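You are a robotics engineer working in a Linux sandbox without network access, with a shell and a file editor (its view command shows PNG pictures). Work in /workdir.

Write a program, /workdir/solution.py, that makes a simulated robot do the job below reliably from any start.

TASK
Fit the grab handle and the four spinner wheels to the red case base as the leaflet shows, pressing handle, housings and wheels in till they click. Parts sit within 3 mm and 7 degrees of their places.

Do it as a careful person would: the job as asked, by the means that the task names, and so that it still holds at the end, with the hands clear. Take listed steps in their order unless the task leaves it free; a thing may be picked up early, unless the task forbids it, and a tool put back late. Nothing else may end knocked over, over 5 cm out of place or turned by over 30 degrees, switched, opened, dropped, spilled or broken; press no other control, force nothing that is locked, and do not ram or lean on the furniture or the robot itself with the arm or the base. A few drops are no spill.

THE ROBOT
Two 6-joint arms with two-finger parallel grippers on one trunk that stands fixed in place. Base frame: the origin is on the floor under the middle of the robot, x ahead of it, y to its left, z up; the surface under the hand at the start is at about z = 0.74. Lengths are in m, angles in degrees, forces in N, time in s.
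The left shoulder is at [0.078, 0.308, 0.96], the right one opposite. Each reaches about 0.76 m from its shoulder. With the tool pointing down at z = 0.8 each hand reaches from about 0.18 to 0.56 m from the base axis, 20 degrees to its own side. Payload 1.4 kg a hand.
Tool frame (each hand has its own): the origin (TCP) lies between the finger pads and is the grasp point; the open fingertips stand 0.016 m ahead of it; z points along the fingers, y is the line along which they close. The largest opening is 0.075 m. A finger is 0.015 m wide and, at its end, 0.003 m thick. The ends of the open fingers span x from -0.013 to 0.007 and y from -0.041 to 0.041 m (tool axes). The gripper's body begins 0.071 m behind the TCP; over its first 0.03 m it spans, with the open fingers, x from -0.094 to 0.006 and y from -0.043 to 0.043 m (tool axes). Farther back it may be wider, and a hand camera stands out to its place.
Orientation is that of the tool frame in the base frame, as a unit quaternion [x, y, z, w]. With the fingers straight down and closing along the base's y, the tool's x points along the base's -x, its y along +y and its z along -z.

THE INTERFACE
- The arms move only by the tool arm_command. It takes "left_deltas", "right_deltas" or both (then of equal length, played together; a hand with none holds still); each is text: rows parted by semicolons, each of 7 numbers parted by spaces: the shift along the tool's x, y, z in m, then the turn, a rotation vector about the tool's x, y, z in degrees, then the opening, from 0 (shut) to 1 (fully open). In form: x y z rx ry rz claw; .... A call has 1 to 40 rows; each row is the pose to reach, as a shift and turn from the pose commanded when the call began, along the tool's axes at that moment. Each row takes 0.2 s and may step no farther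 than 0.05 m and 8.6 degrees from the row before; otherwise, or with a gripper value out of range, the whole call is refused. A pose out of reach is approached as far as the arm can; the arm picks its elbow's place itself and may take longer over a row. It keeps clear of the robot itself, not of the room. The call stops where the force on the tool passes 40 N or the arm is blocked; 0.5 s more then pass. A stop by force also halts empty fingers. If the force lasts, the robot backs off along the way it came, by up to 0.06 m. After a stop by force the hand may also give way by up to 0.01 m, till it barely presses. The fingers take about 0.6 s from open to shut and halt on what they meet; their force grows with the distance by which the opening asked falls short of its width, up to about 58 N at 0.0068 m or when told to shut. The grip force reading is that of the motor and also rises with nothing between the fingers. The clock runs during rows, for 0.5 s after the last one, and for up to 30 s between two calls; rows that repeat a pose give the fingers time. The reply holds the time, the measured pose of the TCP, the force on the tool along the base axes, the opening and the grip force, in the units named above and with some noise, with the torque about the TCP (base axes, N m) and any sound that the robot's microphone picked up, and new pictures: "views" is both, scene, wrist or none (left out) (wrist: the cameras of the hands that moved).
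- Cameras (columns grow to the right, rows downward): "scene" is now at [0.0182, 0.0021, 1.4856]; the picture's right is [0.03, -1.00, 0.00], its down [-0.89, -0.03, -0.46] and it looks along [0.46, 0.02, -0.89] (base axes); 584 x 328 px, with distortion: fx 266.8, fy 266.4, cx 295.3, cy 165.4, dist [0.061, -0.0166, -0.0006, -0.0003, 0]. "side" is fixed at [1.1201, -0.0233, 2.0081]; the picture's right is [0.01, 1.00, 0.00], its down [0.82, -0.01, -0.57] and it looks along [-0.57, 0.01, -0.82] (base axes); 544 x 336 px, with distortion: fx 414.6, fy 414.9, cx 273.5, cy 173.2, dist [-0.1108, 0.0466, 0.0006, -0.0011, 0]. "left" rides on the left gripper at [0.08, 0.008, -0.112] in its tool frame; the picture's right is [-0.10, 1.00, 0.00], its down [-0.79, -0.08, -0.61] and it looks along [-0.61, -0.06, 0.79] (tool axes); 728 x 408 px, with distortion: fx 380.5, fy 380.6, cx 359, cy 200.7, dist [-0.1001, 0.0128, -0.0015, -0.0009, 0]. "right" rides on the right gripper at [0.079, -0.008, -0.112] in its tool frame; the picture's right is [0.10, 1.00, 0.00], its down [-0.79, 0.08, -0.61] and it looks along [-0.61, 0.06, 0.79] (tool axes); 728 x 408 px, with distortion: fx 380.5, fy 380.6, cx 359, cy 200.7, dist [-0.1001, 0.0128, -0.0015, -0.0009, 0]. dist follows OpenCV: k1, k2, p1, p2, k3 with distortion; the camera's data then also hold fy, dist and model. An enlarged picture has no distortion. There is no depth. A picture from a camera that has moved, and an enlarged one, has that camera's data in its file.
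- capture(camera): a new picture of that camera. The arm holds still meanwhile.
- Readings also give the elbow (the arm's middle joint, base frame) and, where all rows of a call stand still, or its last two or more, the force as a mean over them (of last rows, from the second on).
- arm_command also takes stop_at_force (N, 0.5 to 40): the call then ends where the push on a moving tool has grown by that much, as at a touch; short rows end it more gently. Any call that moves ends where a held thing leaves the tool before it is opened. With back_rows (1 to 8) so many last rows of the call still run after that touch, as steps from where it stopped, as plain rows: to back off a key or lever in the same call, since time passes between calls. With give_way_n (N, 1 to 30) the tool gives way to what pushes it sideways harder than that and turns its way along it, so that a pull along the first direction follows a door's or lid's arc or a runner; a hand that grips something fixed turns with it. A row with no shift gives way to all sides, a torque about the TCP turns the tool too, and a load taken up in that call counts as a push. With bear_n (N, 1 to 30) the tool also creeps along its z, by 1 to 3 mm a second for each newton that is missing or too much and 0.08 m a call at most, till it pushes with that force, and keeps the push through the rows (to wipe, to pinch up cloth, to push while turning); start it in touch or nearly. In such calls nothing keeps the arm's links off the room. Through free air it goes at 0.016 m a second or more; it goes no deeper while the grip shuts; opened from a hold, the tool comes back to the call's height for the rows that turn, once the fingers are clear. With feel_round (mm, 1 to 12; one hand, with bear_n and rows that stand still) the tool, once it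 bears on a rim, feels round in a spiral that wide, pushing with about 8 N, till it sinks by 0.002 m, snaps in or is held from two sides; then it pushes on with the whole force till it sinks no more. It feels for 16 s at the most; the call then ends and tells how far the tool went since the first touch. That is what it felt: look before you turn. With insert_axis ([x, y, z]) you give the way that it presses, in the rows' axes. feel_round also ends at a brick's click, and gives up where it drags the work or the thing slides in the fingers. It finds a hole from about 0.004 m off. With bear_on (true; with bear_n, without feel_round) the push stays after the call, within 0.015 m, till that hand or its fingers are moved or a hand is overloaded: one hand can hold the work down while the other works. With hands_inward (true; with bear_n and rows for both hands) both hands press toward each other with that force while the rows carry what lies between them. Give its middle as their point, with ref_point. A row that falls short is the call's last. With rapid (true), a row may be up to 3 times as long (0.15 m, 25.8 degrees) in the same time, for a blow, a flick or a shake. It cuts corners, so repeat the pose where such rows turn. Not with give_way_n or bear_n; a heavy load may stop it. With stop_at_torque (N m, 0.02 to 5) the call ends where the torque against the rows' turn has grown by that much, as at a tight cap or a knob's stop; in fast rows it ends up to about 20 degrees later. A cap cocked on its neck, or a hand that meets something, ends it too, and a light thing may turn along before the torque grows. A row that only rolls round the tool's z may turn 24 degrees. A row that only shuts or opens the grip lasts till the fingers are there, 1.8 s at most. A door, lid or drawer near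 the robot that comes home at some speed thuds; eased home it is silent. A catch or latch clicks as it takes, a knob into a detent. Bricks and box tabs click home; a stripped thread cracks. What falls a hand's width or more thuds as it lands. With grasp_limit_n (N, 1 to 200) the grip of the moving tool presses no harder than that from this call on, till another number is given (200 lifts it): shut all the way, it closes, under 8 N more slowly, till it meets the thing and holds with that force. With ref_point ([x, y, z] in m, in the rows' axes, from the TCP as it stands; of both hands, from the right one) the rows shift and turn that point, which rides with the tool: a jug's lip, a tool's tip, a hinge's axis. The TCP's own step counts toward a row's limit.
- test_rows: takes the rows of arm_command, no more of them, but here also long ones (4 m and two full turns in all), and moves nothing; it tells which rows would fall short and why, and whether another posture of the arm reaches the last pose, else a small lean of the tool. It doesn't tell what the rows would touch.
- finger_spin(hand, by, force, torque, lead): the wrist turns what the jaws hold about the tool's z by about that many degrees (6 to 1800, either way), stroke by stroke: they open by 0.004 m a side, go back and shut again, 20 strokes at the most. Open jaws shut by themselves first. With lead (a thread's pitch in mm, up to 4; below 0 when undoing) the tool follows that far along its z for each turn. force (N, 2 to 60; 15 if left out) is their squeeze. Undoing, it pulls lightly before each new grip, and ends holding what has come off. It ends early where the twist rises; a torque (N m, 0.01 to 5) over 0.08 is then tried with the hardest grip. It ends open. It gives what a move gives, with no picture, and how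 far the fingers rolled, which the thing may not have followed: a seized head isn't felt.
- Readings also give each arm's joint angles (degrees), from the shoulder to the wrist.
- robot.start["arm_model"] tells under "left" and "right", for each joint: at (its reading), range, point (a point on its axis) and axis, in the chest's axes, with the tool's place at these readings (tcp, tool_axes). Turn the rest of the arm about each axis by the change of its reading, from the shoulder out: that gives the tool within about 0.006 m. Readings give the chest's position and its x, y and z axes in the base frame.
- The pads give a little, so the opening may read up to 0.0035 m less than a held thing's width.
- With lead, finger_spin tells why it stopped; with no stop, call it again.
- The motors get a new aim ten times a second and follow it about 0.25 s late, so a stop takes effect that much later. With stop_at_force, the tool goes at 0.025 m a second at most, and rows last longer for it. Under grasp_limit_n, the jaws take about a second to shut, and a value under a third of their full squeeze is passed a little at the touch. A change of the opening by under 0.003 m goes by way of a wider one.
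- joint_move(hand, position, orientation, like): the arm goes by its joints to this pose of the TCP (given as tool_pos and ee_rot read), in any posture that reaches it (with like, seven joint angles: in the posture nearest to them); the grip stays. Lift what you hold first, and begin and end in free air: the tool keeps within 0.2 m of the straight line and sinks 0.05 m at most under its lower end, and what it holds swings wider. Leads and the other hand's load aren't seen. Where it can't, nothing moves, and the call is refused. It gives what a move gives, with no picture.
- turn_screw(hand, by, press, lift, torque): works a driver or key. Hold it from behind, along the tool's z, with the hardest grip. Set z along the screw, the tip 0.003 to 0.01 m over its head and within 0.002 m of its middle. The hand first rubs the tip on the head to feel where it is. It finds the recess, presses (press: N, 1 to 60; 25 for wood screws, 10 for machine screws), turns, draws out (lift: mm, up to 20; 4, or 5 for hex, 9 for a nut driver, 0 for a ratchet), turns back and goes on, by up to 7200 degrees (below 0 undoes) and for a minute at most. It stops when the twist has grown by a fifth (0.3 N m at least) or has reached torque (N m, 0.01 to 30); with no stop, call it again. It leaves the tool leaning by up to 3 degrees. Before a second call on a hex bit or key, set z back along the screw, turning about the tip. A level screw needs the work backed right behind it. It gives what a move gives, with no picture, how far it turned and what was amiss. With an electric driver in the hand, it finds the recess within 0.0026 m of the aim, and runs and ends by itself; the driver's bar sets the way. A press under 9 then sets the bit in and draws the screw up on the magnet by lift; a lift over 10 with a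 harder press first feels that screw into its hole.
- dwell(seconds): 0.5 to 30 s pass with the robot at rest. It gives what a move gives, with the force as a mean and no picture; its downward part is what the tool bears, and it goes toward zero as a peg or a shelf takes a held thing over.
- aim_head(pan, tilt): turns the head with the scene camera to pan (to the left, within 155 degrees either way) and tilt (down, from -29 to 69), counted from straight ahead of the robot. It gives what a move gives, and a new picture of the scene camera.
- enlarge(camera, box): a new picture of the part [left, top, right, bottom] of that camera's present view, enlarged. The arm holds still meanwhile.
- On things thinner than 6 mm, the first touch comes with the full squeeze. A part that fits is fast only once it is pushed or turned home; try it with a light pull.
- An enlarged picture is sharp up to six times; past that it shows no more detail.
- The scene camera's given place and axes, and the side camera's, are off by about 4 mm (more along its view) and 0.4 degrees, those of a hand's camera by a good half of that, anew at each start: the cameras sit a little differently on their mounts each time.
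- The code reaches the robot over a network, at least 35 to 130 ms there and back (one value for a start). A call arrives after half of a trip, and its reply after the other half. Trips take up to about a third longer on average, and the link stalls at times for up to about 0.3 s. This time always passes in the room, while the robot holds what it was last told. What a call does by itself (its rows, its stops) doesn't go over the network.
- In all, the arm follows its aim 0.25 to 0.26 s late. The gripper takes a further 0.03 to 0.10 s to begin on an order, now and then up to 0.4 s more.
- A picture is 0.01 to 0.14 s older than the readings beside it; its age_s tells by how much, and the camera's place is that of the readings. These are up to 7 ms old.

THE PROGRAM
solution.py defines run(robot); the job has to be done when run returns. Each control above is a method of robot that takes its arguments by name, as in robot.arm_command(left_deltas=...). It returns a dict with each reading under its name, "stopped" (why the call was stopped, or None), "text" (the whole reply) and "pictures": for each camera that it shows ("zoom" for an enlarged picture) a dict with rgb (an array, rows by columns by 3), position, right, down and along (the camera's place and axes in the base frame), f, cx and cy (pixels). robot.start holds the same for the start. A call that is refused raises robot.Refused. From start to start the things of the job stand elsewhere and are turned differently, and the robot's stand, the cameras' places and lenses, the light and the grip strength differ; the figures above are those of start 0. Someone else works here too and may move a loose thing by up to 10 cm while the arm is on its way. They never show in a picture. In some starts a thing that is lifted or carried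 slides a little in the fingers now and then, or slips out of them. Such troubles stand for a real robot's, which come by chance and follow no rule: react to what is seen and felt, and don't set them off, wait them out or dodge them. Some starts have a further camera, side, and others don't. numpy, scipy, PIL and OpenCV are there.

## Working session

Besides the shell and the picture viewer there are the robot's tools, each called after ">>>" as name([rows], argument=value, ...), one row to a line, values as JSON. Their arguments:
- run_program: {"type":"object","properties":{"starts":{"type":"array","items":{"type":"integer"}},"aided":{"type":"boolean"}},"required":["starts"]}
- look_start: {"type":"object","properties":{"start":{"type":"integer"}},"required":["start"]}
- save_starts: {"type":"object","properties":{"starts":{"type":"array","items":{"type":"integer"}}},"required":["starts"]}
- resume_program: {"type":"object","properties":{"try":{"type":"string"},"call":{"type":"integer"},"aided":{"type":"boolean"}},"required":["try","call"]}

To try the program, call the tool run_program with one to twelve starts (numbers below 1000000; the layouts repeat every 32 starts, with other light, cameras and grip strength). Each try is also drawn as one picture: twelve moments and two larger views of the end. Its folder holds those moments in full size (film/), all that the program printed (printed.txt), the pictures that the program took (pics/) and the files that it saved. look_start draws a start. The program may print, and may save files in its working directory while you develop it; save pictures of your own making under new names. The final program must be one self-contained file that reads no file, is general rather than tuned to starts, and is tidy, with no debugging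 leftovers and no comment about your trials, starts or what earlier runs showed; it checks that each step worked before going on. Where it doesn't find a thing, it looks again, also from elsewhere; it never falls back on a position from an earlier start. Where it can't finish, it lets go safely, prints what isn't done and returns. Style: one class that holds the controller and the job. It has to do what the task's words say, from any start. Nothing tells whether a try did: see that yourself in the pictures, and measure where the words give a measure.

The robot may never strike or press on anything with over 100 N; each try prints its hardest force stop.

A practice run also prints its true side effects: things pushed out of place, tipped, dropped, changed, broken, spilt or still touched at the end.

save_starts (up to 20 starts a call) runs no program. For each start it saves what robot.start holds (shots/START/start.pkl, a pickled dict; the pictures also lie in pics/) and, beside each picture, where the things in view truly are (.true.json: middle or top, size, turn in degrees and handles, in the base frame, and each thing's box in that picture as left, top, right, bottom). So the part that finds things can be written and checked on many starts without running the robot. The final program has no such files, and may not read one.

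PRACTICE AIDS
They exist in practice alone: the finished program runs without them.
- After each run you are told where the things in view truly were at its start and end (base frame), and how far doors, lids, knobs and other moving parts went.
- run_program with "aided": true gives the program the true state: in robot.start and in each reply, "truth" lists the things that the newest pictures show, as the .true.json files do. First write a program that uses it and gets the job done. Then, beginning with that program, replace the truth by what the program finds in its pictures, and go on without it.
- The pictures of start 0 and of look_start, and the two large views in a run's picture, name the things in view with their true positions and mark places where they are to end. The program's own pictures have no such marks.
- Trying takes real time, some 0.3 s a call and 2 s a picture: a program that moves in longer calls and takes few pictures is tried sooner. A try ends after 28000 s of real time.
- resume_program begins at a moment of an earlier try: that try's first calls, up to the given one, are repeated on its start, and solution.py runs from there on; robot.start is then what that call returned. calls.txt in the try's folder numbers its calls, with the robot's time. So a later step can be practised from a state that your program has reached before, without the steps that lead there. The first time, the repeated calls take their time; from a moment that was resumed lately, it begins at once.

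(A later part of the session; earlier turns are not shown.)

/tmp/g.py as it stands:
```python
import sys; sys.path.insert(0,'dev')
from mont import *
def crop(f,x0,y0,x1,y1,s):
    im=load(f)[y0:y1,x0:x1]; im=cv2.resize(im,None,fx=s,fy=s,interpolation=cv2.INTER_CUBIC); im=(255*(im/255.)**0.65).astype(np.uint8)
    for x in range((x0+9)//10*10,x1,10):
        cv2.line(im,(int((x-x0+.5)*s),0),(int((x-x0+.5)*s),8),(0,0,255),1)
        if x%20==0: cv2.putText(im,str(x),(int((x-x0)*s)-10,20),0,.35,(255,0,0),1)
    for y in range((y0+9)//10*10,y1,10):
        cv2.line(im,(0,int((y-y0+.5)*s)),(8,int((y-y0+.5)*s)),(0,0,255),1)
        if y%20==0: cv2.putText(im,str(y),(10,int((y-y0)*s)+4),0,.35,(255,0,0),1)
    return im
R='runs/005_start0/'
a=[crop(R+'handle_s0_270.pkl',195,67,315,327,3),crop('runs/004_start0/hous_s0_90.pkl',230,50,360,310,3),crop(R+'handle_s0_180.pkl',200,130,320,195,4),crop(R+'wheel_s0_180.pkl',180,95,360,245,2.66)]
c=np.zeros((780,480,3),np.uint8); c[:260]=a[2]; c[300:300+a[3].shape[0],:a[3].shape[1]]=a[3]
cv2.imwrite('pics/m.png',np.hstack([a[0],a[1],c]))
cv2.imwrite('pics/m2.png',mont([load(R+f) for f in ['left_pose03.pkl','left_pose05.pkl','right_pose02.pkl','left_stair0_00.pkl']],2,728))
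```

```bash
cd /workdir; cat dev/kin.py; cat dev/exp.py; cat solution.py
```

```text
import numpy as np
from scipy.spatial.transform import Rotation

SIGN = {'left': 1.0, 'right': -1.0}
UPPER, FORE, FORE_BEND = 0.264, float(np.hypot(0.245, 0.06)), float(np.arctan2(0.06, 0.245))
LIMITS = np.radians([[-148, 148], [-88, 118], [14, 175], [-88, 88], [-88, 88], [-118, 118]])
TOOL0 = np.array([[0, 0, 1.0], [0, 1, 0], [-1, 0, 0]])

def rx(a):
    c, s = np.cos(a), np.sin(a); return np.array([[1, 0, 0], [0, c, -s], [0, s, c]])
def ry(a):
    c, s = np.cos(a), np.sin(a); return np.array([[c, 0, s], [0, 1, 0], [-s, 0, c]])
def rz(a):
    c, s = np.cos(a), np.sin(a); return np.array([[c, -s, 0], [s, c, 0], [0, 0, 1]])
def pose(R=np.eye(3), p=(0, 0, 0)):
    T = np.eye(4); T[:3, :3] = R; T[:3, 3] = p; return T
def inv(T):
    return pose(T[:3, :3].T, -T[:3, :3].T @ T[:3, 3])
def rotvec(R): return Rotation.from_matrix(R).as_rotvec()
def expm(v): return Rotation.from_rotvec(v).as_matrix()

def q_from_reading(hand, a):
    s = SIGN[hand]
    return np.radians([-s * a[0], a[1], a[3], a[4], s * (a[5] - 90), -s * a[6]])
def reading_from_q(hand, q):
    s = SIGN[hand]; d = np.degrees(q)
    return [-s * d[0], d[1], 0.0, d[2], d[3], 90 + s * d[4], -s * d[5]]

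def fk(hand, q, chain=False):
    R = rz(q[0]); p = np.array([0.06, 0.3 * SIGN[hand], 0.96]) + R @ [0.02, 0, 0]; pts = [p]
    R = R @ ry(q[1]); p = p + R @ [0, 0, UPPER]; pts.append(p)
    R = R @ ry(q[2] - np.pi / 2); p = p + R @ [0.245, 0, 0.06]; pts.append(p)
    R = R @ ry(q[3]); p = p + R @ [0.074, 0, 0]; pts.append(p)
    R = R @ rz(q[4]) @ rx(q[5]); p = p + R @ [0.1663, 0, -0.044]
    T = pose(R @ TOOL0, p)
    return (T, np.array(pts)) if chain else T

def ik(hand, T):
    R = T[:3, :3] @ TOOL0.T
    w = T[:3, 3] - R @ [0.1663, 0, -0.044] - [0.06, 0.3 * SIGN[hand], 0.96]
    q1 = np.arctan2(w[1], w[0]); M = rz(-q1) @ R
    q5 = np.arcsin(np.clip(M[1, 0], -1, 1)); pitch = np.arctan2(-M[2, 0], M[0, 0]); q6 = np.arctan2(-M[1, 2], M[1, 1])
    r = np.hypot(w[0], w[1]) - 0.02 - 0.074 * np.cos(pitch); z = w[2] + 0.074 * np.sin(pitch)
    d = np.hypot(r, z); c = (d * d - UPPER ** 2 - FORE ** 2) / (2 * UPPER * FORE)
    if abs(c) > 1: return None
    e = np.arccos(c); q2 = np.arctan2(r, z) - np.arctan2(FORE * np.sin(e), UPPER + FORE * c)
    q3 = e + FORE_BEND; q4 = pitch - q2 - q3 + np.pi / 2
    q = np.array([q1, q2, q3, q4, q5, q6])
    return q if np.all((q >= LIMITS[:, 0]) & (q <= LIMITS[:, 1])) else None

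def down(yaw=0.0, tilt=0.0, lean=0.0):
    """Tool axes: pointing down, camera behind; tilted outward by tilt, turned by yaw (degrees)."""
    return rz(np.radians(yaw)) @ ry(-np.radians(tilt)) @ rx(np.radians(lean)) @ np.diag([-1.0, 1, -1])
import time, pickle, numpy as np
from kin import *
class Rig:
    def __init__(s, robot):
        s.robot = robot; s.last = robot.start; s.open = {'left': 1.0, 'right': 1.0}; s.n = 0; s.log = []
    def call(s, name, **k):
        t = time.time(); r = getattr(s.robot, name)(**k); s.dt = time.time() - t
        if 'left_tool_pos' in r: s.last = r
        return r
    def T(s, h):
        return pose(Rotation.from_quat(s.last[h + '_ee_rot']).as_matrix(), s.last[h + '_tool_pos'])
    def q(s, h): return q_from_reading(h, s.last[h + '_joint angles'])
    def jmove(s, h, T):
        q = ik(h, T)
        assert q is not None, 'no ik'
        return s.call('joint_move', hand=h, position=[float(v) for v in T[:3, 3]], orientation=[float(v) for v in Rotation.from_matrix(T[:3, :3]).as_quat()], like=[float(v) for v in reading_from_q(h, q)])
    def move(s, h, T, step=0.03, turn=7, grip=None, hold=0, **k):
        D = inv(s.T(h)) @ T; v = np.degrees(rotvec(D[:3, :3])); p = D[:3, 3]
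        n = int(max(1, np.ceil(np.linalg.norm(p) / step), np.ceil(np.linalg.norm(v) / turn)))
        if grip is not None: s.open[h] = grip
        rows = [np.r_[p * f, v * f, s.open[h]] for f in list(np.arange(1, n + 1) / n) + [1] * hold]
        return s.call('arm_command', **{h + '_deltas': ';'.join(' '.join('%.5f' % x for x in r) for r in rows)}, **k)
    def shift(s, h, d, **k):
        T = s.T(h); T[:3, 3] += d; return s.move(h, T, **k)
    def grip(s, h, g, n=4, **k):
        s.open[h] = g
        return s.call('arm_command', **{h + '_deltas': ';'.join(['0 0 0 0 0 0 %.4f' % g] * n)}, **k)
    def keep(s, tag, r, cam):
        p = dict(r['pictures'][cam]); p['tag'] = tag
        p['read'] = {k: v for k, v in s.last.items() if k not in ('pictures', 'text', 'arm_model', 'truth')}; p['truth'] = r.get('truth')
        pickle.dump(p, open('%s.pkl' % tag, 'wb')); return p
    def shot(s, tag, cam): return s.keep(tag, s.call('capture', camera=cam), cam)
    def zoom(s, tag, cam, box): return s.keep(tag, s.call('enlarge', camera=cam, box=[int(b) for b in box]), 'zoom')
CAM = {'left': pose(np.array([[-0.098, 0.9952, 0], [-0.787, -0.0775, -0.612], [-0.6093, -0.06, 0.7907]]).T, [0.08, 0.008, -0.112]),
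       'right': pose(np.array([[0.098, 0.9952, 0], [-0.787, 0.0775, -0.612], [-0.6093, 0.06, 0.7907]]).T, [0.08, -0.008, -0.112])}
def look_pose(h, target, R, dist, up=12):
    a = np.radians(up); ray = R @ CAM[h][:3, :3] @ [0, -np.sin(a), np.cos(a)]
    return pose(R, np.array(target) - dist * ray - R @ CAM[h][:3, 3])

class Rig2(Rig):
    """Tracks the commanded pose."""
    def __init__(s, robot):
        super().__init__(robot); s.cmd = {h: s.T(h) for h in SIGN}
    def sync(s, h, T=None):
        T = s.T(h) if T is None else T
        s.jmove(h, T); s.cmd[h] = T
    def rows(s, h, Ts, grip=None, **k):
        if grip is not None: s.open[h] = grip
        k.setdefault('views', 'none')
        while Ts:
            rows = []
            for T in Ts[:40]:
                D = inv(s.cmd[h]) @ T; v = np.degrees(rotvec(D[:3, :3]))
                if np.linalg.norm(v) > 150: break
                rows.append(np.r_[D[:3, 3], v, s.open[h]])
            r = s.call('arm_command', **{h + '_deltas': ';'.join(' '.join('%.6f' % x for x in r) for r in rows)}, **k)
            s.cmd[h] = Ts[len(rows) - 1]; Ts = Ts[len(rows):]
            if r['stopped']: print('STOPPED', r['stopped']); break
        return r
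    def jpath(s, h, q1, step=0.04, turn=8):
        q0 = ik(h, s.cmd[h]); n = 1
        if q0 is None: q0 = s.q(h)
        while True:
            Ts = [fk(h, q0 + (q1 - q0) * i / n) for i in range(n + 1)]
            if all(np.linalg.norm(a[:3, 3] - b[:3, 3]) < step and np.degrees(np.linalg.norm(rotvec(a[:3, :3].T @ b[:3, :3]))) < turn for a, b in zip(Ts, Ts[1:])): return Ts[1:]
            n += 1
    def goq(s, h, q, hold=0, **k):
        Ts = s.jpath(h, q); return s.rows(h, Ts + Ts[-1:] * hold, **k)
    def go(s, h, T, **k): return s.goq(h, ik(h, T), **k)
    def line(s, h, T, step=0.02, hold=0, **k):
        A = s.cmd[h]; v = rotvec(A[:3, :3].T @ T[:3, :3]); p = T[:3, 3] - A[:3, 3]
        n = int(max(1, np.ceil(np.linalg.norm(p) / step), np.ceil(np.degrees(np.linalg.norm(v)) / 6)))
        return s.rows(h, [pose(A[:3, :3] @ expm(v * i / n), A[:3, 3] + p * i / n) for i in range(1, n + 1)] + [T] * hold, **k)
def proj(p, X):
    d = np.array(X) - p['position']; z = d @ p['along']
    return p['cx'] + p['f'] * (d @ p['right']) / z, p['cy'] + p['f'] * (d @ p['down']) / z
import sys, os
sys.path.insert(0, '/workdir/dev')
from exp import *
np.set_printoptions(precision=3, suppress=True, linewidth=150)
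def run(robot):
    g = Rig2(robot); t0 = time.time()
    for h in SIGN:
        g.goq(h, np.radians([45 * SIGN[h], -35, 135, 40, 0, 0]))
    r = g.call('aim_head', pan=0, tilt=56); sc = g.keep('scene', r, 'scene')
    w = sc['f'] * 584 / 850; hh = w * 328 / 584
    u0, u1 = max(0, sc['cx'] - 1.0 * sc['f']), min(584, sc['cx'] + 0.9 * sc['f']); v0, v1 = sc['cy'] - 0.31 * sc['f'], sc['cy'] + 0.45 * sc['f']
    for i, u in enumerate(np.linspace(u0, u1 - w, 3)):
        for j, v in enumerate(np.linspace(v0, v1 - hh, 2)):
            g.zoom(f'tile{i}{j}', 'scene', np.rint([u, v, u + w, v + hh]))
    for h in SIGN:
        s = SIGN[h]
        for i, (tgt, yaw, tilt) in enumerate([((0.42, 0.33 * s + 0.03, 0.74), 0, -12), ((0.42, 0.08 * s, 0.74), -40 * s, -5)]):
            T = look_pose(h, tgt, down(yaw, tilt), 0.36)
            if ik(h, T) is None: T = look_pose(h, tgt, down(yaw, 10), 0.36)
            g.go(h, T); g.zoom(f'{h}{i}', h, [100, 0, 620, 292])
        g.goq(h, np.radians([45 * SIGN[h], -35, 135, 40, 0, 0]))
    print(t0, time.time() - t0)
```

```bash
cd /workdir; cat dev/vis.py; cat dev/models.py; cat dev/mont.py
```

```text
import cv2
import numpy as np
from scipy.ndimage import gaussian_filter1d
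from kin import *

GREY, RED, ORANGE, ANY = range(4)

def unit(v):
    return v / np.maximum(np.linalg.norm(v, axis=-1, keepdims=True), 1e-12)
def apply(T, points):
    return points @ T[:3, :3].T + T[:3, 3]
def nudge(T, twist):
    """T shifted and turned in its own axes."""
    return T @ pose(expm(twist[3:]), twist[:3])
def twist_to(A, B):
    D = inv(A) @ B
    return np.r_[D[:3, 3], rotvec(D[:3, :3])]

def oblong(z, width, depth, radius=0.0, x=0.0, y=0.0, steps=4):
    """A ring: a rectangle with round corners, in mm."""
    turn = np.arange(4)[:, None] * np.pi / 2 + (np.linspace(0, np.pi / 2, steps + 1) if radius else np.zeros(1))
    corner = np.array([[1, 1], [-1, 1], [-1, -1], [1, -1]]) * [width / 2 - radius, depth / 2 - radius] + [x, y]
    flat = (corner[:, None] + radius * np.dstack([np.cos(turn), np.sin(turn)])).reshape(-1, 2)
    return np.c_[flat, np.full(len(flat), z)]

def circle(z, diameter, x=0.0, y=0.0, steps=32):
    turn = np.arange(steps) * 2 * np.pi / steps
    return np.c_[x + diameter / 2 * np.cos(turn), y + diameter / 2 * np.sin(turn), np.full(steps, z)]

def loft(rings, colours=GREY, rooted=False, axes=np.eye(3)):
    """Triangles and edges of the skin over a row of rings. A rooted skin grows out of another one."""
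    P = np.array(rings) @ axes.T / 1000
    Q = np.roll(P, -1, axis=1)
    k, n = P.shape[:2]
    side = unit(np.cross(Q[1:] - P[:-1], P[1:] - Q[:-1]))
    caps = unit(np.cross(P, Q).sum(axis=1))
    normal = np.concatenate([np.tile(caps[0] * (1 if rooted else -1), (1, n, 1)), side, np.tile(caps[-1], (1, n, 1))])
    colour = np.broadcast_to(np.array(colours)[..., None], (k + 1, n))
    faces = [np.stack([P[:-1], Q[:-1], Q[1:]], axis=2), np.stack([P[:-1], Q[1:], P[1:]], axis=2),
             np.stack([np.tile(P[-1, 0], (n - 2, 1)), P[-1, 1:-1], P[-1, 2:]], axis=1)]
    if not rooted:
        faces.append(np.stack([np.tile(P[0, 0], (n - 2, 1)), P[0, 2:], P[0, 1:-1]], axis=1))
    root = np.zeros((k, n, 1)); root[0] = rooted
    around = np.dstack([P, Q, normal[1:], normal[:-1], colour[1:], colour[:-1], root])
    upward = np.dstack([P[:-1], P[1:], np.roll(side, 1, axis=1), side, colour[1:-1], colour[1:-1], root[1:]])
    return np.vstack([f.reshape(-1, 3, 3) for f in faces]), np.vstack([around.reshape(-1, 15), upward.reshape(-1, 15)])

class Shape:
    """Triangles, and edges as rows of: start, end, the normals and colours to the left and right, rooted."""
    def __init__(self, *skins):
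        self.faces = np.vstack([s[0] for s in skins])
        self.edges = np.vstack([s[1] for s in skins])
    def placed(self, T):
        e = self.edges
        return apply(T, self.faces), np.c_[apply(T, e[:, :3]), apply(T, e[:, 3:6]), e[:, 6:9] @ T[:3, :3].T, e[:, 9:12] @ T[:3, :3].T, e[:, 12:]]

def hidden(points, faces, slack=2e-4):
    """Which points lie behind a face, all in a camera's axes."""
    normal = unit(np.cross(faces[:, 1] - faces[:, 0], faces[:, 2] - faces[:, 0]))
    offset = np.sum(normal * faces[:, 0], axis=1)
    front = offset < -1e-6
    faces, points = faces[front], points.astype(np.float32)
    behind = points @ normal[front].T.astype(np.float32) < (offset[front] - slack).astype(np.float32)
    for i in range(3):
        behind &= points @ np.cross(faces[:, i], faces[:, i - 1]).T.astype(np.float32) >= 0
    return behind.any(axis=1)

class View:
    def __init__(self, pic, tint=None):
        rgb = np.asarray(pic['rgb'])
        self.K = np.array([[pic['f'], 0, pic['cx']], [0, pic.get('fy', pic['f']), pic['cy']], [0, 0, 1.0]])
        if 'dist' in pic:
            rgb = cv2.undistort(rgb, self.K, np.asarray(pic['dist'], float))
        U, _, V = np.linalg.svd(np.array([pic['right'], pic['down'], pic['along']]).T)
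        self.T = pose(U @ V, pic['position'])
        self.rgb = rgb
        self.size = np.array(rgb.shape[1::-1])
        log = np.log(cv2.GaussianBlur(rgb.astype(np.float32), (0, 0), 0.6) + 25)
        r, g, b = cv2.split(log)
        self.tone = cv2.merge([0.35 * r + 0.5 * g + 0.15 * b, 1.3 * (r - g), 0.7 * (b - g)])
        self.kinds = None
    def project(self, P):
        return P[..., :2] / P[..., 2:] * self.K[[0, 1], [0, 1]] + self.K[:2, 2]
    def ray(self, uv):
        uv = np.asarray(uv, float)
        return np.concatenate([(uv - self.K[:2, 2]) / self.K[[0, 1], [0, 1]], np.ones(uv.shape[:-1] + (1,))], axis=-1)

    def samples(self, shape, T, screens=(), spacing=5.0, most=900):
        """Points on the visible edges of a shape at T (camera axes): edge number and share along it."""
        faces, e = shape.placed(T)
        A, B = e[:, :3], e[:, 3:6]
        sight = -unit(A + B)
        left, right = np.sum(e[:, 6:9] * sight, axis=1) > 0, np.sum(e[:, 9:12] * sight, axis=1) > 0
        sharp = (np.sum(e[:, 6:9] * e[:, 9:12], axis=1) < 0.9) | (e[:, 12] != e[:, 13])
        outline = (left != right) & (e[:, 14] == 0)
        use = np.flatnonzero((outline | left & right & sharp) & (np.maximum(A[:, 2], B[:, 2]) > 0.03))
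        depth = np.maximum(np.minimum(A[use, 2], B[use, 2]), 0.08)
        length = np.linalg.norm(np.cross(B[use] - A[use], sight[use]), axis=1) * self.K[0, 0] / depth
        ends = np.cumsum(length)
        at = np.arange(spacing / 2, ends[-1], spacing) if len(use) else np.zeros(0)
        k = np.searchsorted(ends, at)
        edge, share = use[k], 1 - (ends[k] - at) / length[k]
        P = A[edge] + share[:, None] * (B - A)[edge]
        uv = self.project(P)
        keep = np.flatnonzero((P[:, 2] > 0.03) & np.all((uv > 3) & (uv < self.size - 4), axis=1))
        keep = keep[np.unique(np.linspace(0, len(keep) - 1, min(len(keep), int(1.5 * most))).astype(int))]
        keep = keep[~hidden(P[keep], np.vstack([faces, *screens]))]
        edge, share = edge[keep], share[keep]
        colours = np.c_[np.where(left, e[:, 12], ANY), np.where(right, e[:, 13], ANY)][edge].astype(int)
        return edge, share, colours, outline[edge]

    def lines(self, shape, T, edge, share):
        """Where the samples show, the normals there (to the edge's right face), and their shift per twist."""
        A, B = shape.edges[edge, :3], shape.edges[edge, 3:6]
        X = A + share[:, None] * (B - A)
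        P = apply(T, X)
        uv = self.project(P)
        along = unit(self.project(P + 1e-4 * unit(B - A) @ T[:3, :3].T) - uv)
        normal = np.c_[-along[:, 1], along[:, 0]]
        slope = np.c_[normal, -np.sum(normal * P[:, :2], axis=1) / P[:, 2]] * self.K[0, 0] / P[:, 2:] @ T[:3, :3]
        return uv, normal, np.c_[slope, np.cross(X, slope)]

    def evidence(self, uv, normal, colours, reach):
        """For each sample, how strongly an edge shows at each step along its normal."""
        steps = np.arange(-reach - 3, reach + 4, dtype=np.float32)
        tangent = np.c_[-normal[:, 1], normal[:, 0]]
        grid = (uv[:, None] + steps[None, :, None] * normal[:, None]).astype(np.float32)
        strips = [cv2.remap(self.tone, grid + np.float32(t * tangent[:, None]), None, cv2.INTER_LINEAR, borderMode=cv2.BORDER_REPLICATE) for t in (-2, 0, 2)]
        tone = sum(strips) / 3
        rise = np.linalg.norm(tone[:, 2:] - tone[:, :-2], axis=2)
        skew = np.linalg.norm(strips[2] - strips[0], axis=2)[:, 1:-1] / 2
        a, b, c = rise[:, 1:-3], rise[:, 2:-2], rise[:, 3:-1]
        clear = np.maximum(b - 0.8 * skew[:, 2:-2] - 0.5 * np.minimum(rise[:, :-4], rise[:, 4:]) - 0.008, 0)
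        strength = (b > a) & (b >= c)
        strength = strength * clear / (clear + 0.04)
        if self.kinds is not None:
            kinds = cv2.remap(self.kinds, grid, None, cv2.INTER_LINEAR, borderMode=cv2.BORDER_REPLICATE)
            rows = np.arange(len(uv))
            strength = strength * kinds[rows, :-6, colours[:, 0]] * kinds[rows, 6:, colours[:, 1]]
        place = steps[3:-3] + np.clip(0.5 * (a - c) / np.minimum(a - 2 * b + c, -1e-6), -0.5, 0.5)
        return strength.astype(np.float32), place.astype(np.float32)

def settle(J, strength, place, starts, mean, prior, blurs):
    """From each start, the twist that lays the samples on the edges; the best one with its information."""
    n, width = strength.shape
    reach, rows = width // 2, np.arange(n)
    JJ = (J[:, :, None] * J[:, None, :]).reshape(n, 36)
    worth = min(1.0, 60.0 / n)
    twists = starts
    for blur in blurs:
        mass = gaussian_filter1d(strength, blur, axis=1, mode='constant') * (2.507 * blur)
        aim = gaussian_filter1d(strength * place, blur, axis=1, mode='constant') * (2.507 * blur) / np.maximum(mass, 1e-6)
        trust = mass / (mass + 0.25)
        for _ in range(4):
            at = np.clip(np.rint(twists @ J.T).astype(int) + reach, 0, width - 1)
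            weight = trust[rows, at] * (worth / (0.5 * blur) ** 2)
            H = (weight @ JJ).reshape(-1, 6, 6)
            twists = np.linalg.solve(H + prior, ((weight * aim[rows, at]) @ J + prior @ mean)[..., None])[..., 0]
        at = np.clip(np.rint(twists @ J.T).astype(int) + reach, 0, width - 1)
        miss = (twists @ J.T - aim[rows, at]) / blur
        support = (trust[rows, at] * np.exp(-0.5 * np.minimum(miss ** 2, 9))).mean(axis=1)
        score = 150 * support - 0.5 * np.sum((twists - mean) @ prior * (twists - mean), axis=1)
        order = np.argsort(-score)[:max(8, len(twists) // 2)]
        twists, H, support = twists[order], H[order], support[order]
    return twists[0], H[0], support[0]

def fit(view, shape, guess, spread, screens=(), passes=3):
    """Pose of a shape in the camera's axes, given a guess and its covariance in the shape's own axes."""
    rng = np.random.default_rng(0)
    prior, root = np.linalg.inv(spread), np.linalg.cholesky(spread)
    T, H, support, count = guess, np.zeros((6, 6)), 0.0, 0
    for k in range(passes):
        edge, share, colours, _ = view.samples(shape, T, screens)
        count = len(edge)
        if count < 12:
            return guess, np.zeros((6, 6)), 0.0, count
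        uv, normal, J = view.lines(shape, T, edge, share)
        scatter = max(np.sqrt(np.mean(np.sum((J @ root) ** 2, axis=1))), 1e-3)
        wide = min(scatter, 30.0) if k == 0 else min(scatter, 4.0) if k < passes - 1 else min(scatter, 1.5)
        starts = rng.normal(size=(int(12 + 12 * wide), 6)) @ root.T * (wide / scatter)
        starts[0] = 0
        blurs = [b for b in (7.0, 4.0, 2.2) if b < 0.8 * wide] + [1.3, 0.9]
        strength, place = view.evidence(uv, normal, colours, int(3 * wide + 5))
        twist, H, support = settle(J, strength, place, starts, twist_to(T, guess), prior, blurs)
        T = nudge(T, twist)
    return T, H, support, count

def draw(view, shape, T, screens=(), im=None, scale=1, colour=(0, 255, 255)):
    if im is None:
        im = cv2.resize(cv2.cvtColor(view.rgb, cv2.COLOR_RGB2BGR), None, fx=scale, fy=scale, interpolation=cv2.INTER_CUBIC)
    edge, share, _, _ = view.samples(shape, T, screens, spacing=3.0, most=4000)
    uv = view.lines(shape, T, edge, share)[0]
    for p in np.rint((uv + 0.5) * scale - 0.5).astype(int):
        im[p[1], p[0]] = colour
    return im
from vis import *
BASE = dict(L=300, W=190, r=22, foot=5, ch=4, chz=4, top=44, sx=115, sy=60, so=47, si=37, sh=9, sr=5, sc=1.0, sf=0, hx=45, hox=23, hoy=27, hix=15, hiy=19, hr=3, hh=9, ry1=44, ry2=62, rl=160, rw=6, rh=0.6)
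def base(p):
    g = type('P', (), p); top = g.top
    skins = [loft([oblong(0, 302, 192, g.r + 1, steps=6), oblong(g.foot, 302, 192, g.r + 1, steps=6)]),
             loft([oblong(g.foot, g.L, g.W, g.r, steps=6), oblong(top - g.chz, g.L, g.W, g.r, steps=6), oblong(top, g.L - 2 * g.ch, g.W - 2 * g.ch, g.r - g.ch, steps=6)], RED, True)]
    def socket(x, y, ox, oy, ix, iy, h, r):
        return loft([oblong(top, ox, oy, r, x, y), oblong(top + h, ox, oy, r, x, y), oblong(top + h, ix + 2 * g.sc, iy + 2 * g.sc, 0.3, x, y), oblong(top + h - g.sc, ix, iy, 0.3, x, y), oblong(top + 0.05, ix, iy, 0.3, x, y)], RED, True)
    for a in (-1, 1):
        skins.append(socket(a * g.hx, 0, g.hox, g.hoy, g.hix, g.hiy, g.hh, g.hr))
        for b in (-1, 1):
            skins.append(socket(a * g.sx, b * g.sy, g.so, g.so, g.si, g.si, g.sh, g.sr))
        for y in (g.ry1, g.ry2):
            skins.append(loft([oblong(top, g.rl, g.rw, 0, 0, a * y), oblong(top + g.rh, g.rl, g.rw, 0, 0, a * y)], RED, True))
    return Shape(*skins)

def fingers(width, pad=0.0):
    """Both fingers in the tool frame."""
    skins = []
    for s in (1, -1):
        rings = []
        for z, back, front, thick in ((-71, -88, 7, 27), (-40, -60, 7, 17), (-2, -22, 7, 7), (16, -6, 5, 3)):
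            rings.append(oblong(z + pad * (z > 0), front - back + 2 * pad, thick + 2 * pad, 0, (front + back) / 2, s * (500 * width + thick / 2)))
        skins.append(loft(rings))
    return Shape(*skins)

BASE.update({'W': 190, 'r': 22, 'foot': 5.7, 'ch': 5.0, 'chz': 6, 'sx': 112, 'sy': 57, 'so': 48.8, 'si': 36.6, 'sh': 8.7, 'sr': 5.3, 'sc': 1.5, 'hx': 45, 'hox': 22.8, 'hoy': 26.8, 'hix': 14.6, 'hiy': 18.6, 'hr': 3.4, 'hh': 8.7, 'ry1': 44.5, 'ry2': 65.5, 'rl': 156, 'rw': 7, 'rh': 0.6})
ALONG_X = np.array([[0, 0, 1.0], [1, 0, 0], [0, 1, 0]])
FORK = dict(sl=18, sd=10, sc=1, ct=4.3, cd=30, t=13, b0=-12, b1=12, z1=10, z2=24, z3=30, t0=0, t1=24, slot=7, z4=36, top=40, tx=9, tin=2.5, tout=2.5)
def fork(p):
    g = type('P', (), p)
    side = np.array([(g.b0, g.ct), (g.b1, g.ct), (g.t1, g.z2), (g.t1, g.z3), (g.t0, g.z3), (g.b0, g.z1)])
    skins = [loft([circle(-g.sl, g.sd - 2 * g.sc, steps=20), circle(-g.sl + g.sc, g.sd, steps=20), circle(0, g.sd, steps=20)]),
             loft([circle(0, g.cd), circle(g.ct, g.cd)]),
             loft([np.c_[side, np.full(6, x)] for x in (-g.t / 2, g.t / 2)], axes=ALONG_X)]
    w = (g.t1 - g.t0 - g.slot) / 2
    for y, s in ((g.t0 + w / 2, 1), (g.t1 - w / 2, -1)):
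        skins.append(loft([oblong(g.z3, g.t, w, 0, 0, y), oblong(g.z4, g.t, w, 0, 0, y), oblong(g.top, g.tx, w - g.tin - g.tout, 0, 0, y + s * (g.tout - g.tin) / 2)], GREY, True))
    return Shape(*skins)
HOUS = dict(pl=8.7, pw=36, pr=2, pc=1, t=8, r=9, d0=42, d1=28, h=19.3, h0=13.5, h1=10.5, hc=1.5, rv=20, rd=5, rh=0.6, w=54)
def housing(p):
    g = type('P', (), p)
    skins = [loft([oblong(-g.pl, g.pw - 2 * g.pc, g.pw - 2 * g.pc, g.pr), oblong(-g.pl + g.pc, g.pw, g.pw, g.pr), oblong(0, g.pw, g.pw, g.pr)]),
             loft([oblong(0, g.w, g.w, g.r), oblong(g.t, g.w, g.w, g.r)]),
             loft([circle(g.t, g.d0), circle(g.h, g.d1), circle(g.h, g.h0), circle(g.h - g.hc, g.h1), circle(g.t + .05, g.h1)], GREY, True)]
    for a in (-1, 1):
        for b in (-1, 1):
            skins.append(loft([circle(g.t, g.rd, a * g.rv, b * g.rv, 12), circle(g.t + g.rh, g.rd, a * g.rv, b * g.rv, 12)], GREY, True))
    return Shape(*skins)
WHEEL = dict(D=50, xi=7.2, xo=19, c=1.5, cx=1.5, hub=34, hubi=34, rim=29, rec=2, cap=11, ax=7, caph=1.5)
def wheel(p):
    g = type('P', (), p)
    rings = [circle(g.xi, g.hubi), circle(g.xi, g.D - 2 * g.c), circle(g.xi + g.cx, g.D), circle(g.xo - g.cx, g.D), circle(g.xo, g.D - 2 * g.c), circle(g.xo, g.hub), circle(g.xo, g.rim), circle(g.xo - g.rec, g.rim - 1)]
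    cols = [ORANGE, GREY, GREY, GREY, GREY, GREY, ORANGE, ORANGE, ORANGE]
    return Shape(loft(rings, cols, axes=ALONG_X), loft(rings, cols, axes=rz(np.pi) @ ALONG_X), loft([circle(-g.xi, g.ax, steps=12), circle(g.xi, g.ax, steps=12)], axes=ALONG_X))
HANDLE = dict(pl=8.7, px=14, py=18, pr=1, lx=18, ly=21.5, lr=1.5, lh=16, x=45, L=116, W=22, r=7, c=2.5, cz=2.5, c0=2, top=28)
def handle(p):
    g = type('P', (), p)
    skins = [loft([oblong(g.lh, g.L - 2 * g.c0, g.W - 2 * g.c0, g.r - g.c0), oblong(g.lh + g.c0, g.L, g.W, g.r), oblong(g.top - g.cz, g.L, g.W, g.r), oblong(g.top, g.L - 2 * g.c, g.W - 2 * g.c, g.r - g.c)])]
    for x in (-g.x, g.x):
        skins += [loft([oblong(z, g.px, g.py, g.pr, x, steps=2) for z in (-g.pl, 0)]), loft([oblong(z, g.lx, g.ly, g.lr, x, steps=2) for z in (0, g.lh + 1)])]
    return Shape(*skins)

FORK = dict(sl=18.3, sd=10, sc=1.3, ct=5, cd=30, cc=0.6, t=13, b0=-13.2, b1=13, z1=10.3, z2=22.6, z3=28.5, t0=1.7, t1=23.5, p0=1.3, p1=23.7, slot=7.6, z4=36, top=39.7, tx=9.3, tin=2.4, tout=2.4, zi=36)
def fork(p):
    g = type('P', (), p)
    side = np.array([(g.b0, g.ct), (g.b1, g.ct), (g.t1, g.z2), (g.t1, g.z3), (g.t0, g.z3), (g.b0, g.z1)])
    skins = [loft([circle(-g.sl, g.sd - 2 * g.sc, steps=20), circle(-g.sl + g.sc, g.sd, steps=20), circle(0, g.sd, steps=20)]),
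             loft([circle(0, g.cd - 2 * g.cc), circle(g.cc, g.cd), circle(g.ct - g.cc, g.cd), circle(g.ct, g.cd - 2 * g.cc)]),
             loft([np.c_[side, np.full(6, x)] for x in (-g.t / 2, g.t / 2)], axes=ALONG_X)]
    w = (g.p1 - g.p0 - g.slot) / 2
    for y, s in ((g.p0 + w / 2, 1), (g.p1 - w / 2, -1)):
        skins.append(loft([oblong(g.z3, g.t, w, 0, 0, y), oblong(g.z4, g.t, w, 0, 0, y), oblong(g.top, g.tx, w - g.tin - g.tout, 0, 0, y + s * (g.tout - g.tin) / 2)], GREY, True))
    return Shape(*skins)
import sys,pickle,cv2,numpy as np
def load(p):
    if p.endswith('.pkl'): return cv2.cvtColor(pickle.load(open(p,'rb'))['rgb'],cv2.COLOR_RGB2BGR)
    return cv2.imread(p)
def mont(ims,cols=2,w=728,names=None,gamma=1.0):
    out=[]
    h=int(w*ims[0].shape[0]/ims[0].shape[1])
    for i,im in enumerate(ims):
        s=min(w/im.shape[1],h/im.shape[0]); im=cv2.resize(im,(int(im.shape[1]*s),int(im.shape[0]*s)),interpolation=cv2.INTER_AREA if s<1 else cv2.INTER_CUBIC)
        if gamma!=1: im=(255*(im/255.)**gamma).astype(np.uint8)
        c=np.zeros((h,w,3),np.uint8); c[:im.shape[0],:im.shape[1]]=im
        if names: cv2.putText(c,names[i],(4,14),0,0.5,(0,255,255),1)
        out.append(c)
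    while len(out)%cols: out.append(out[0]*0)
    return np.vstack([np.hstack(out[i:i+cols]) for i in range(0,len(out),cols)])
if __name__=='__main__':
    o,cols,w,gm=sys.argv[1],int(sys.argv[2]),int(sys.argv[3]),float(sys.argv[4]); fs=sys.argv[5:]
    cv2.imwrite(o,mont([load(f) for f in fs],cols,w,[f.split('/')[-1] for f in fs],gm))
```

```bash
cd /workdir; mkdir -p /tmp/v; python3 dev/mont.py /tmp/v/a.png 3 584 1 runs/006_start1/tile{0,1,2}0.pkl runs/006_start1/tile{0,1,2}1.pkl runs/006_start2/tile{0,1,2}0.pkl runs/006_start2/tile{0,1,2}1.pkl; python3 dev/mont.py /tmp/v/b.png 4 480 1 runs/006_start{1,2,5,6}/{left0,left1,right0,right1}.pkl; ls pics start0/pics
```

```text
pics:
all.png
leaf.png
m.png
m2.png
parts.png

start0/pics:
000_left.json
000_left.png
000_right.json
000_right.png
000_scene.json
000_scene.png
000_side.json
000_side.png
```

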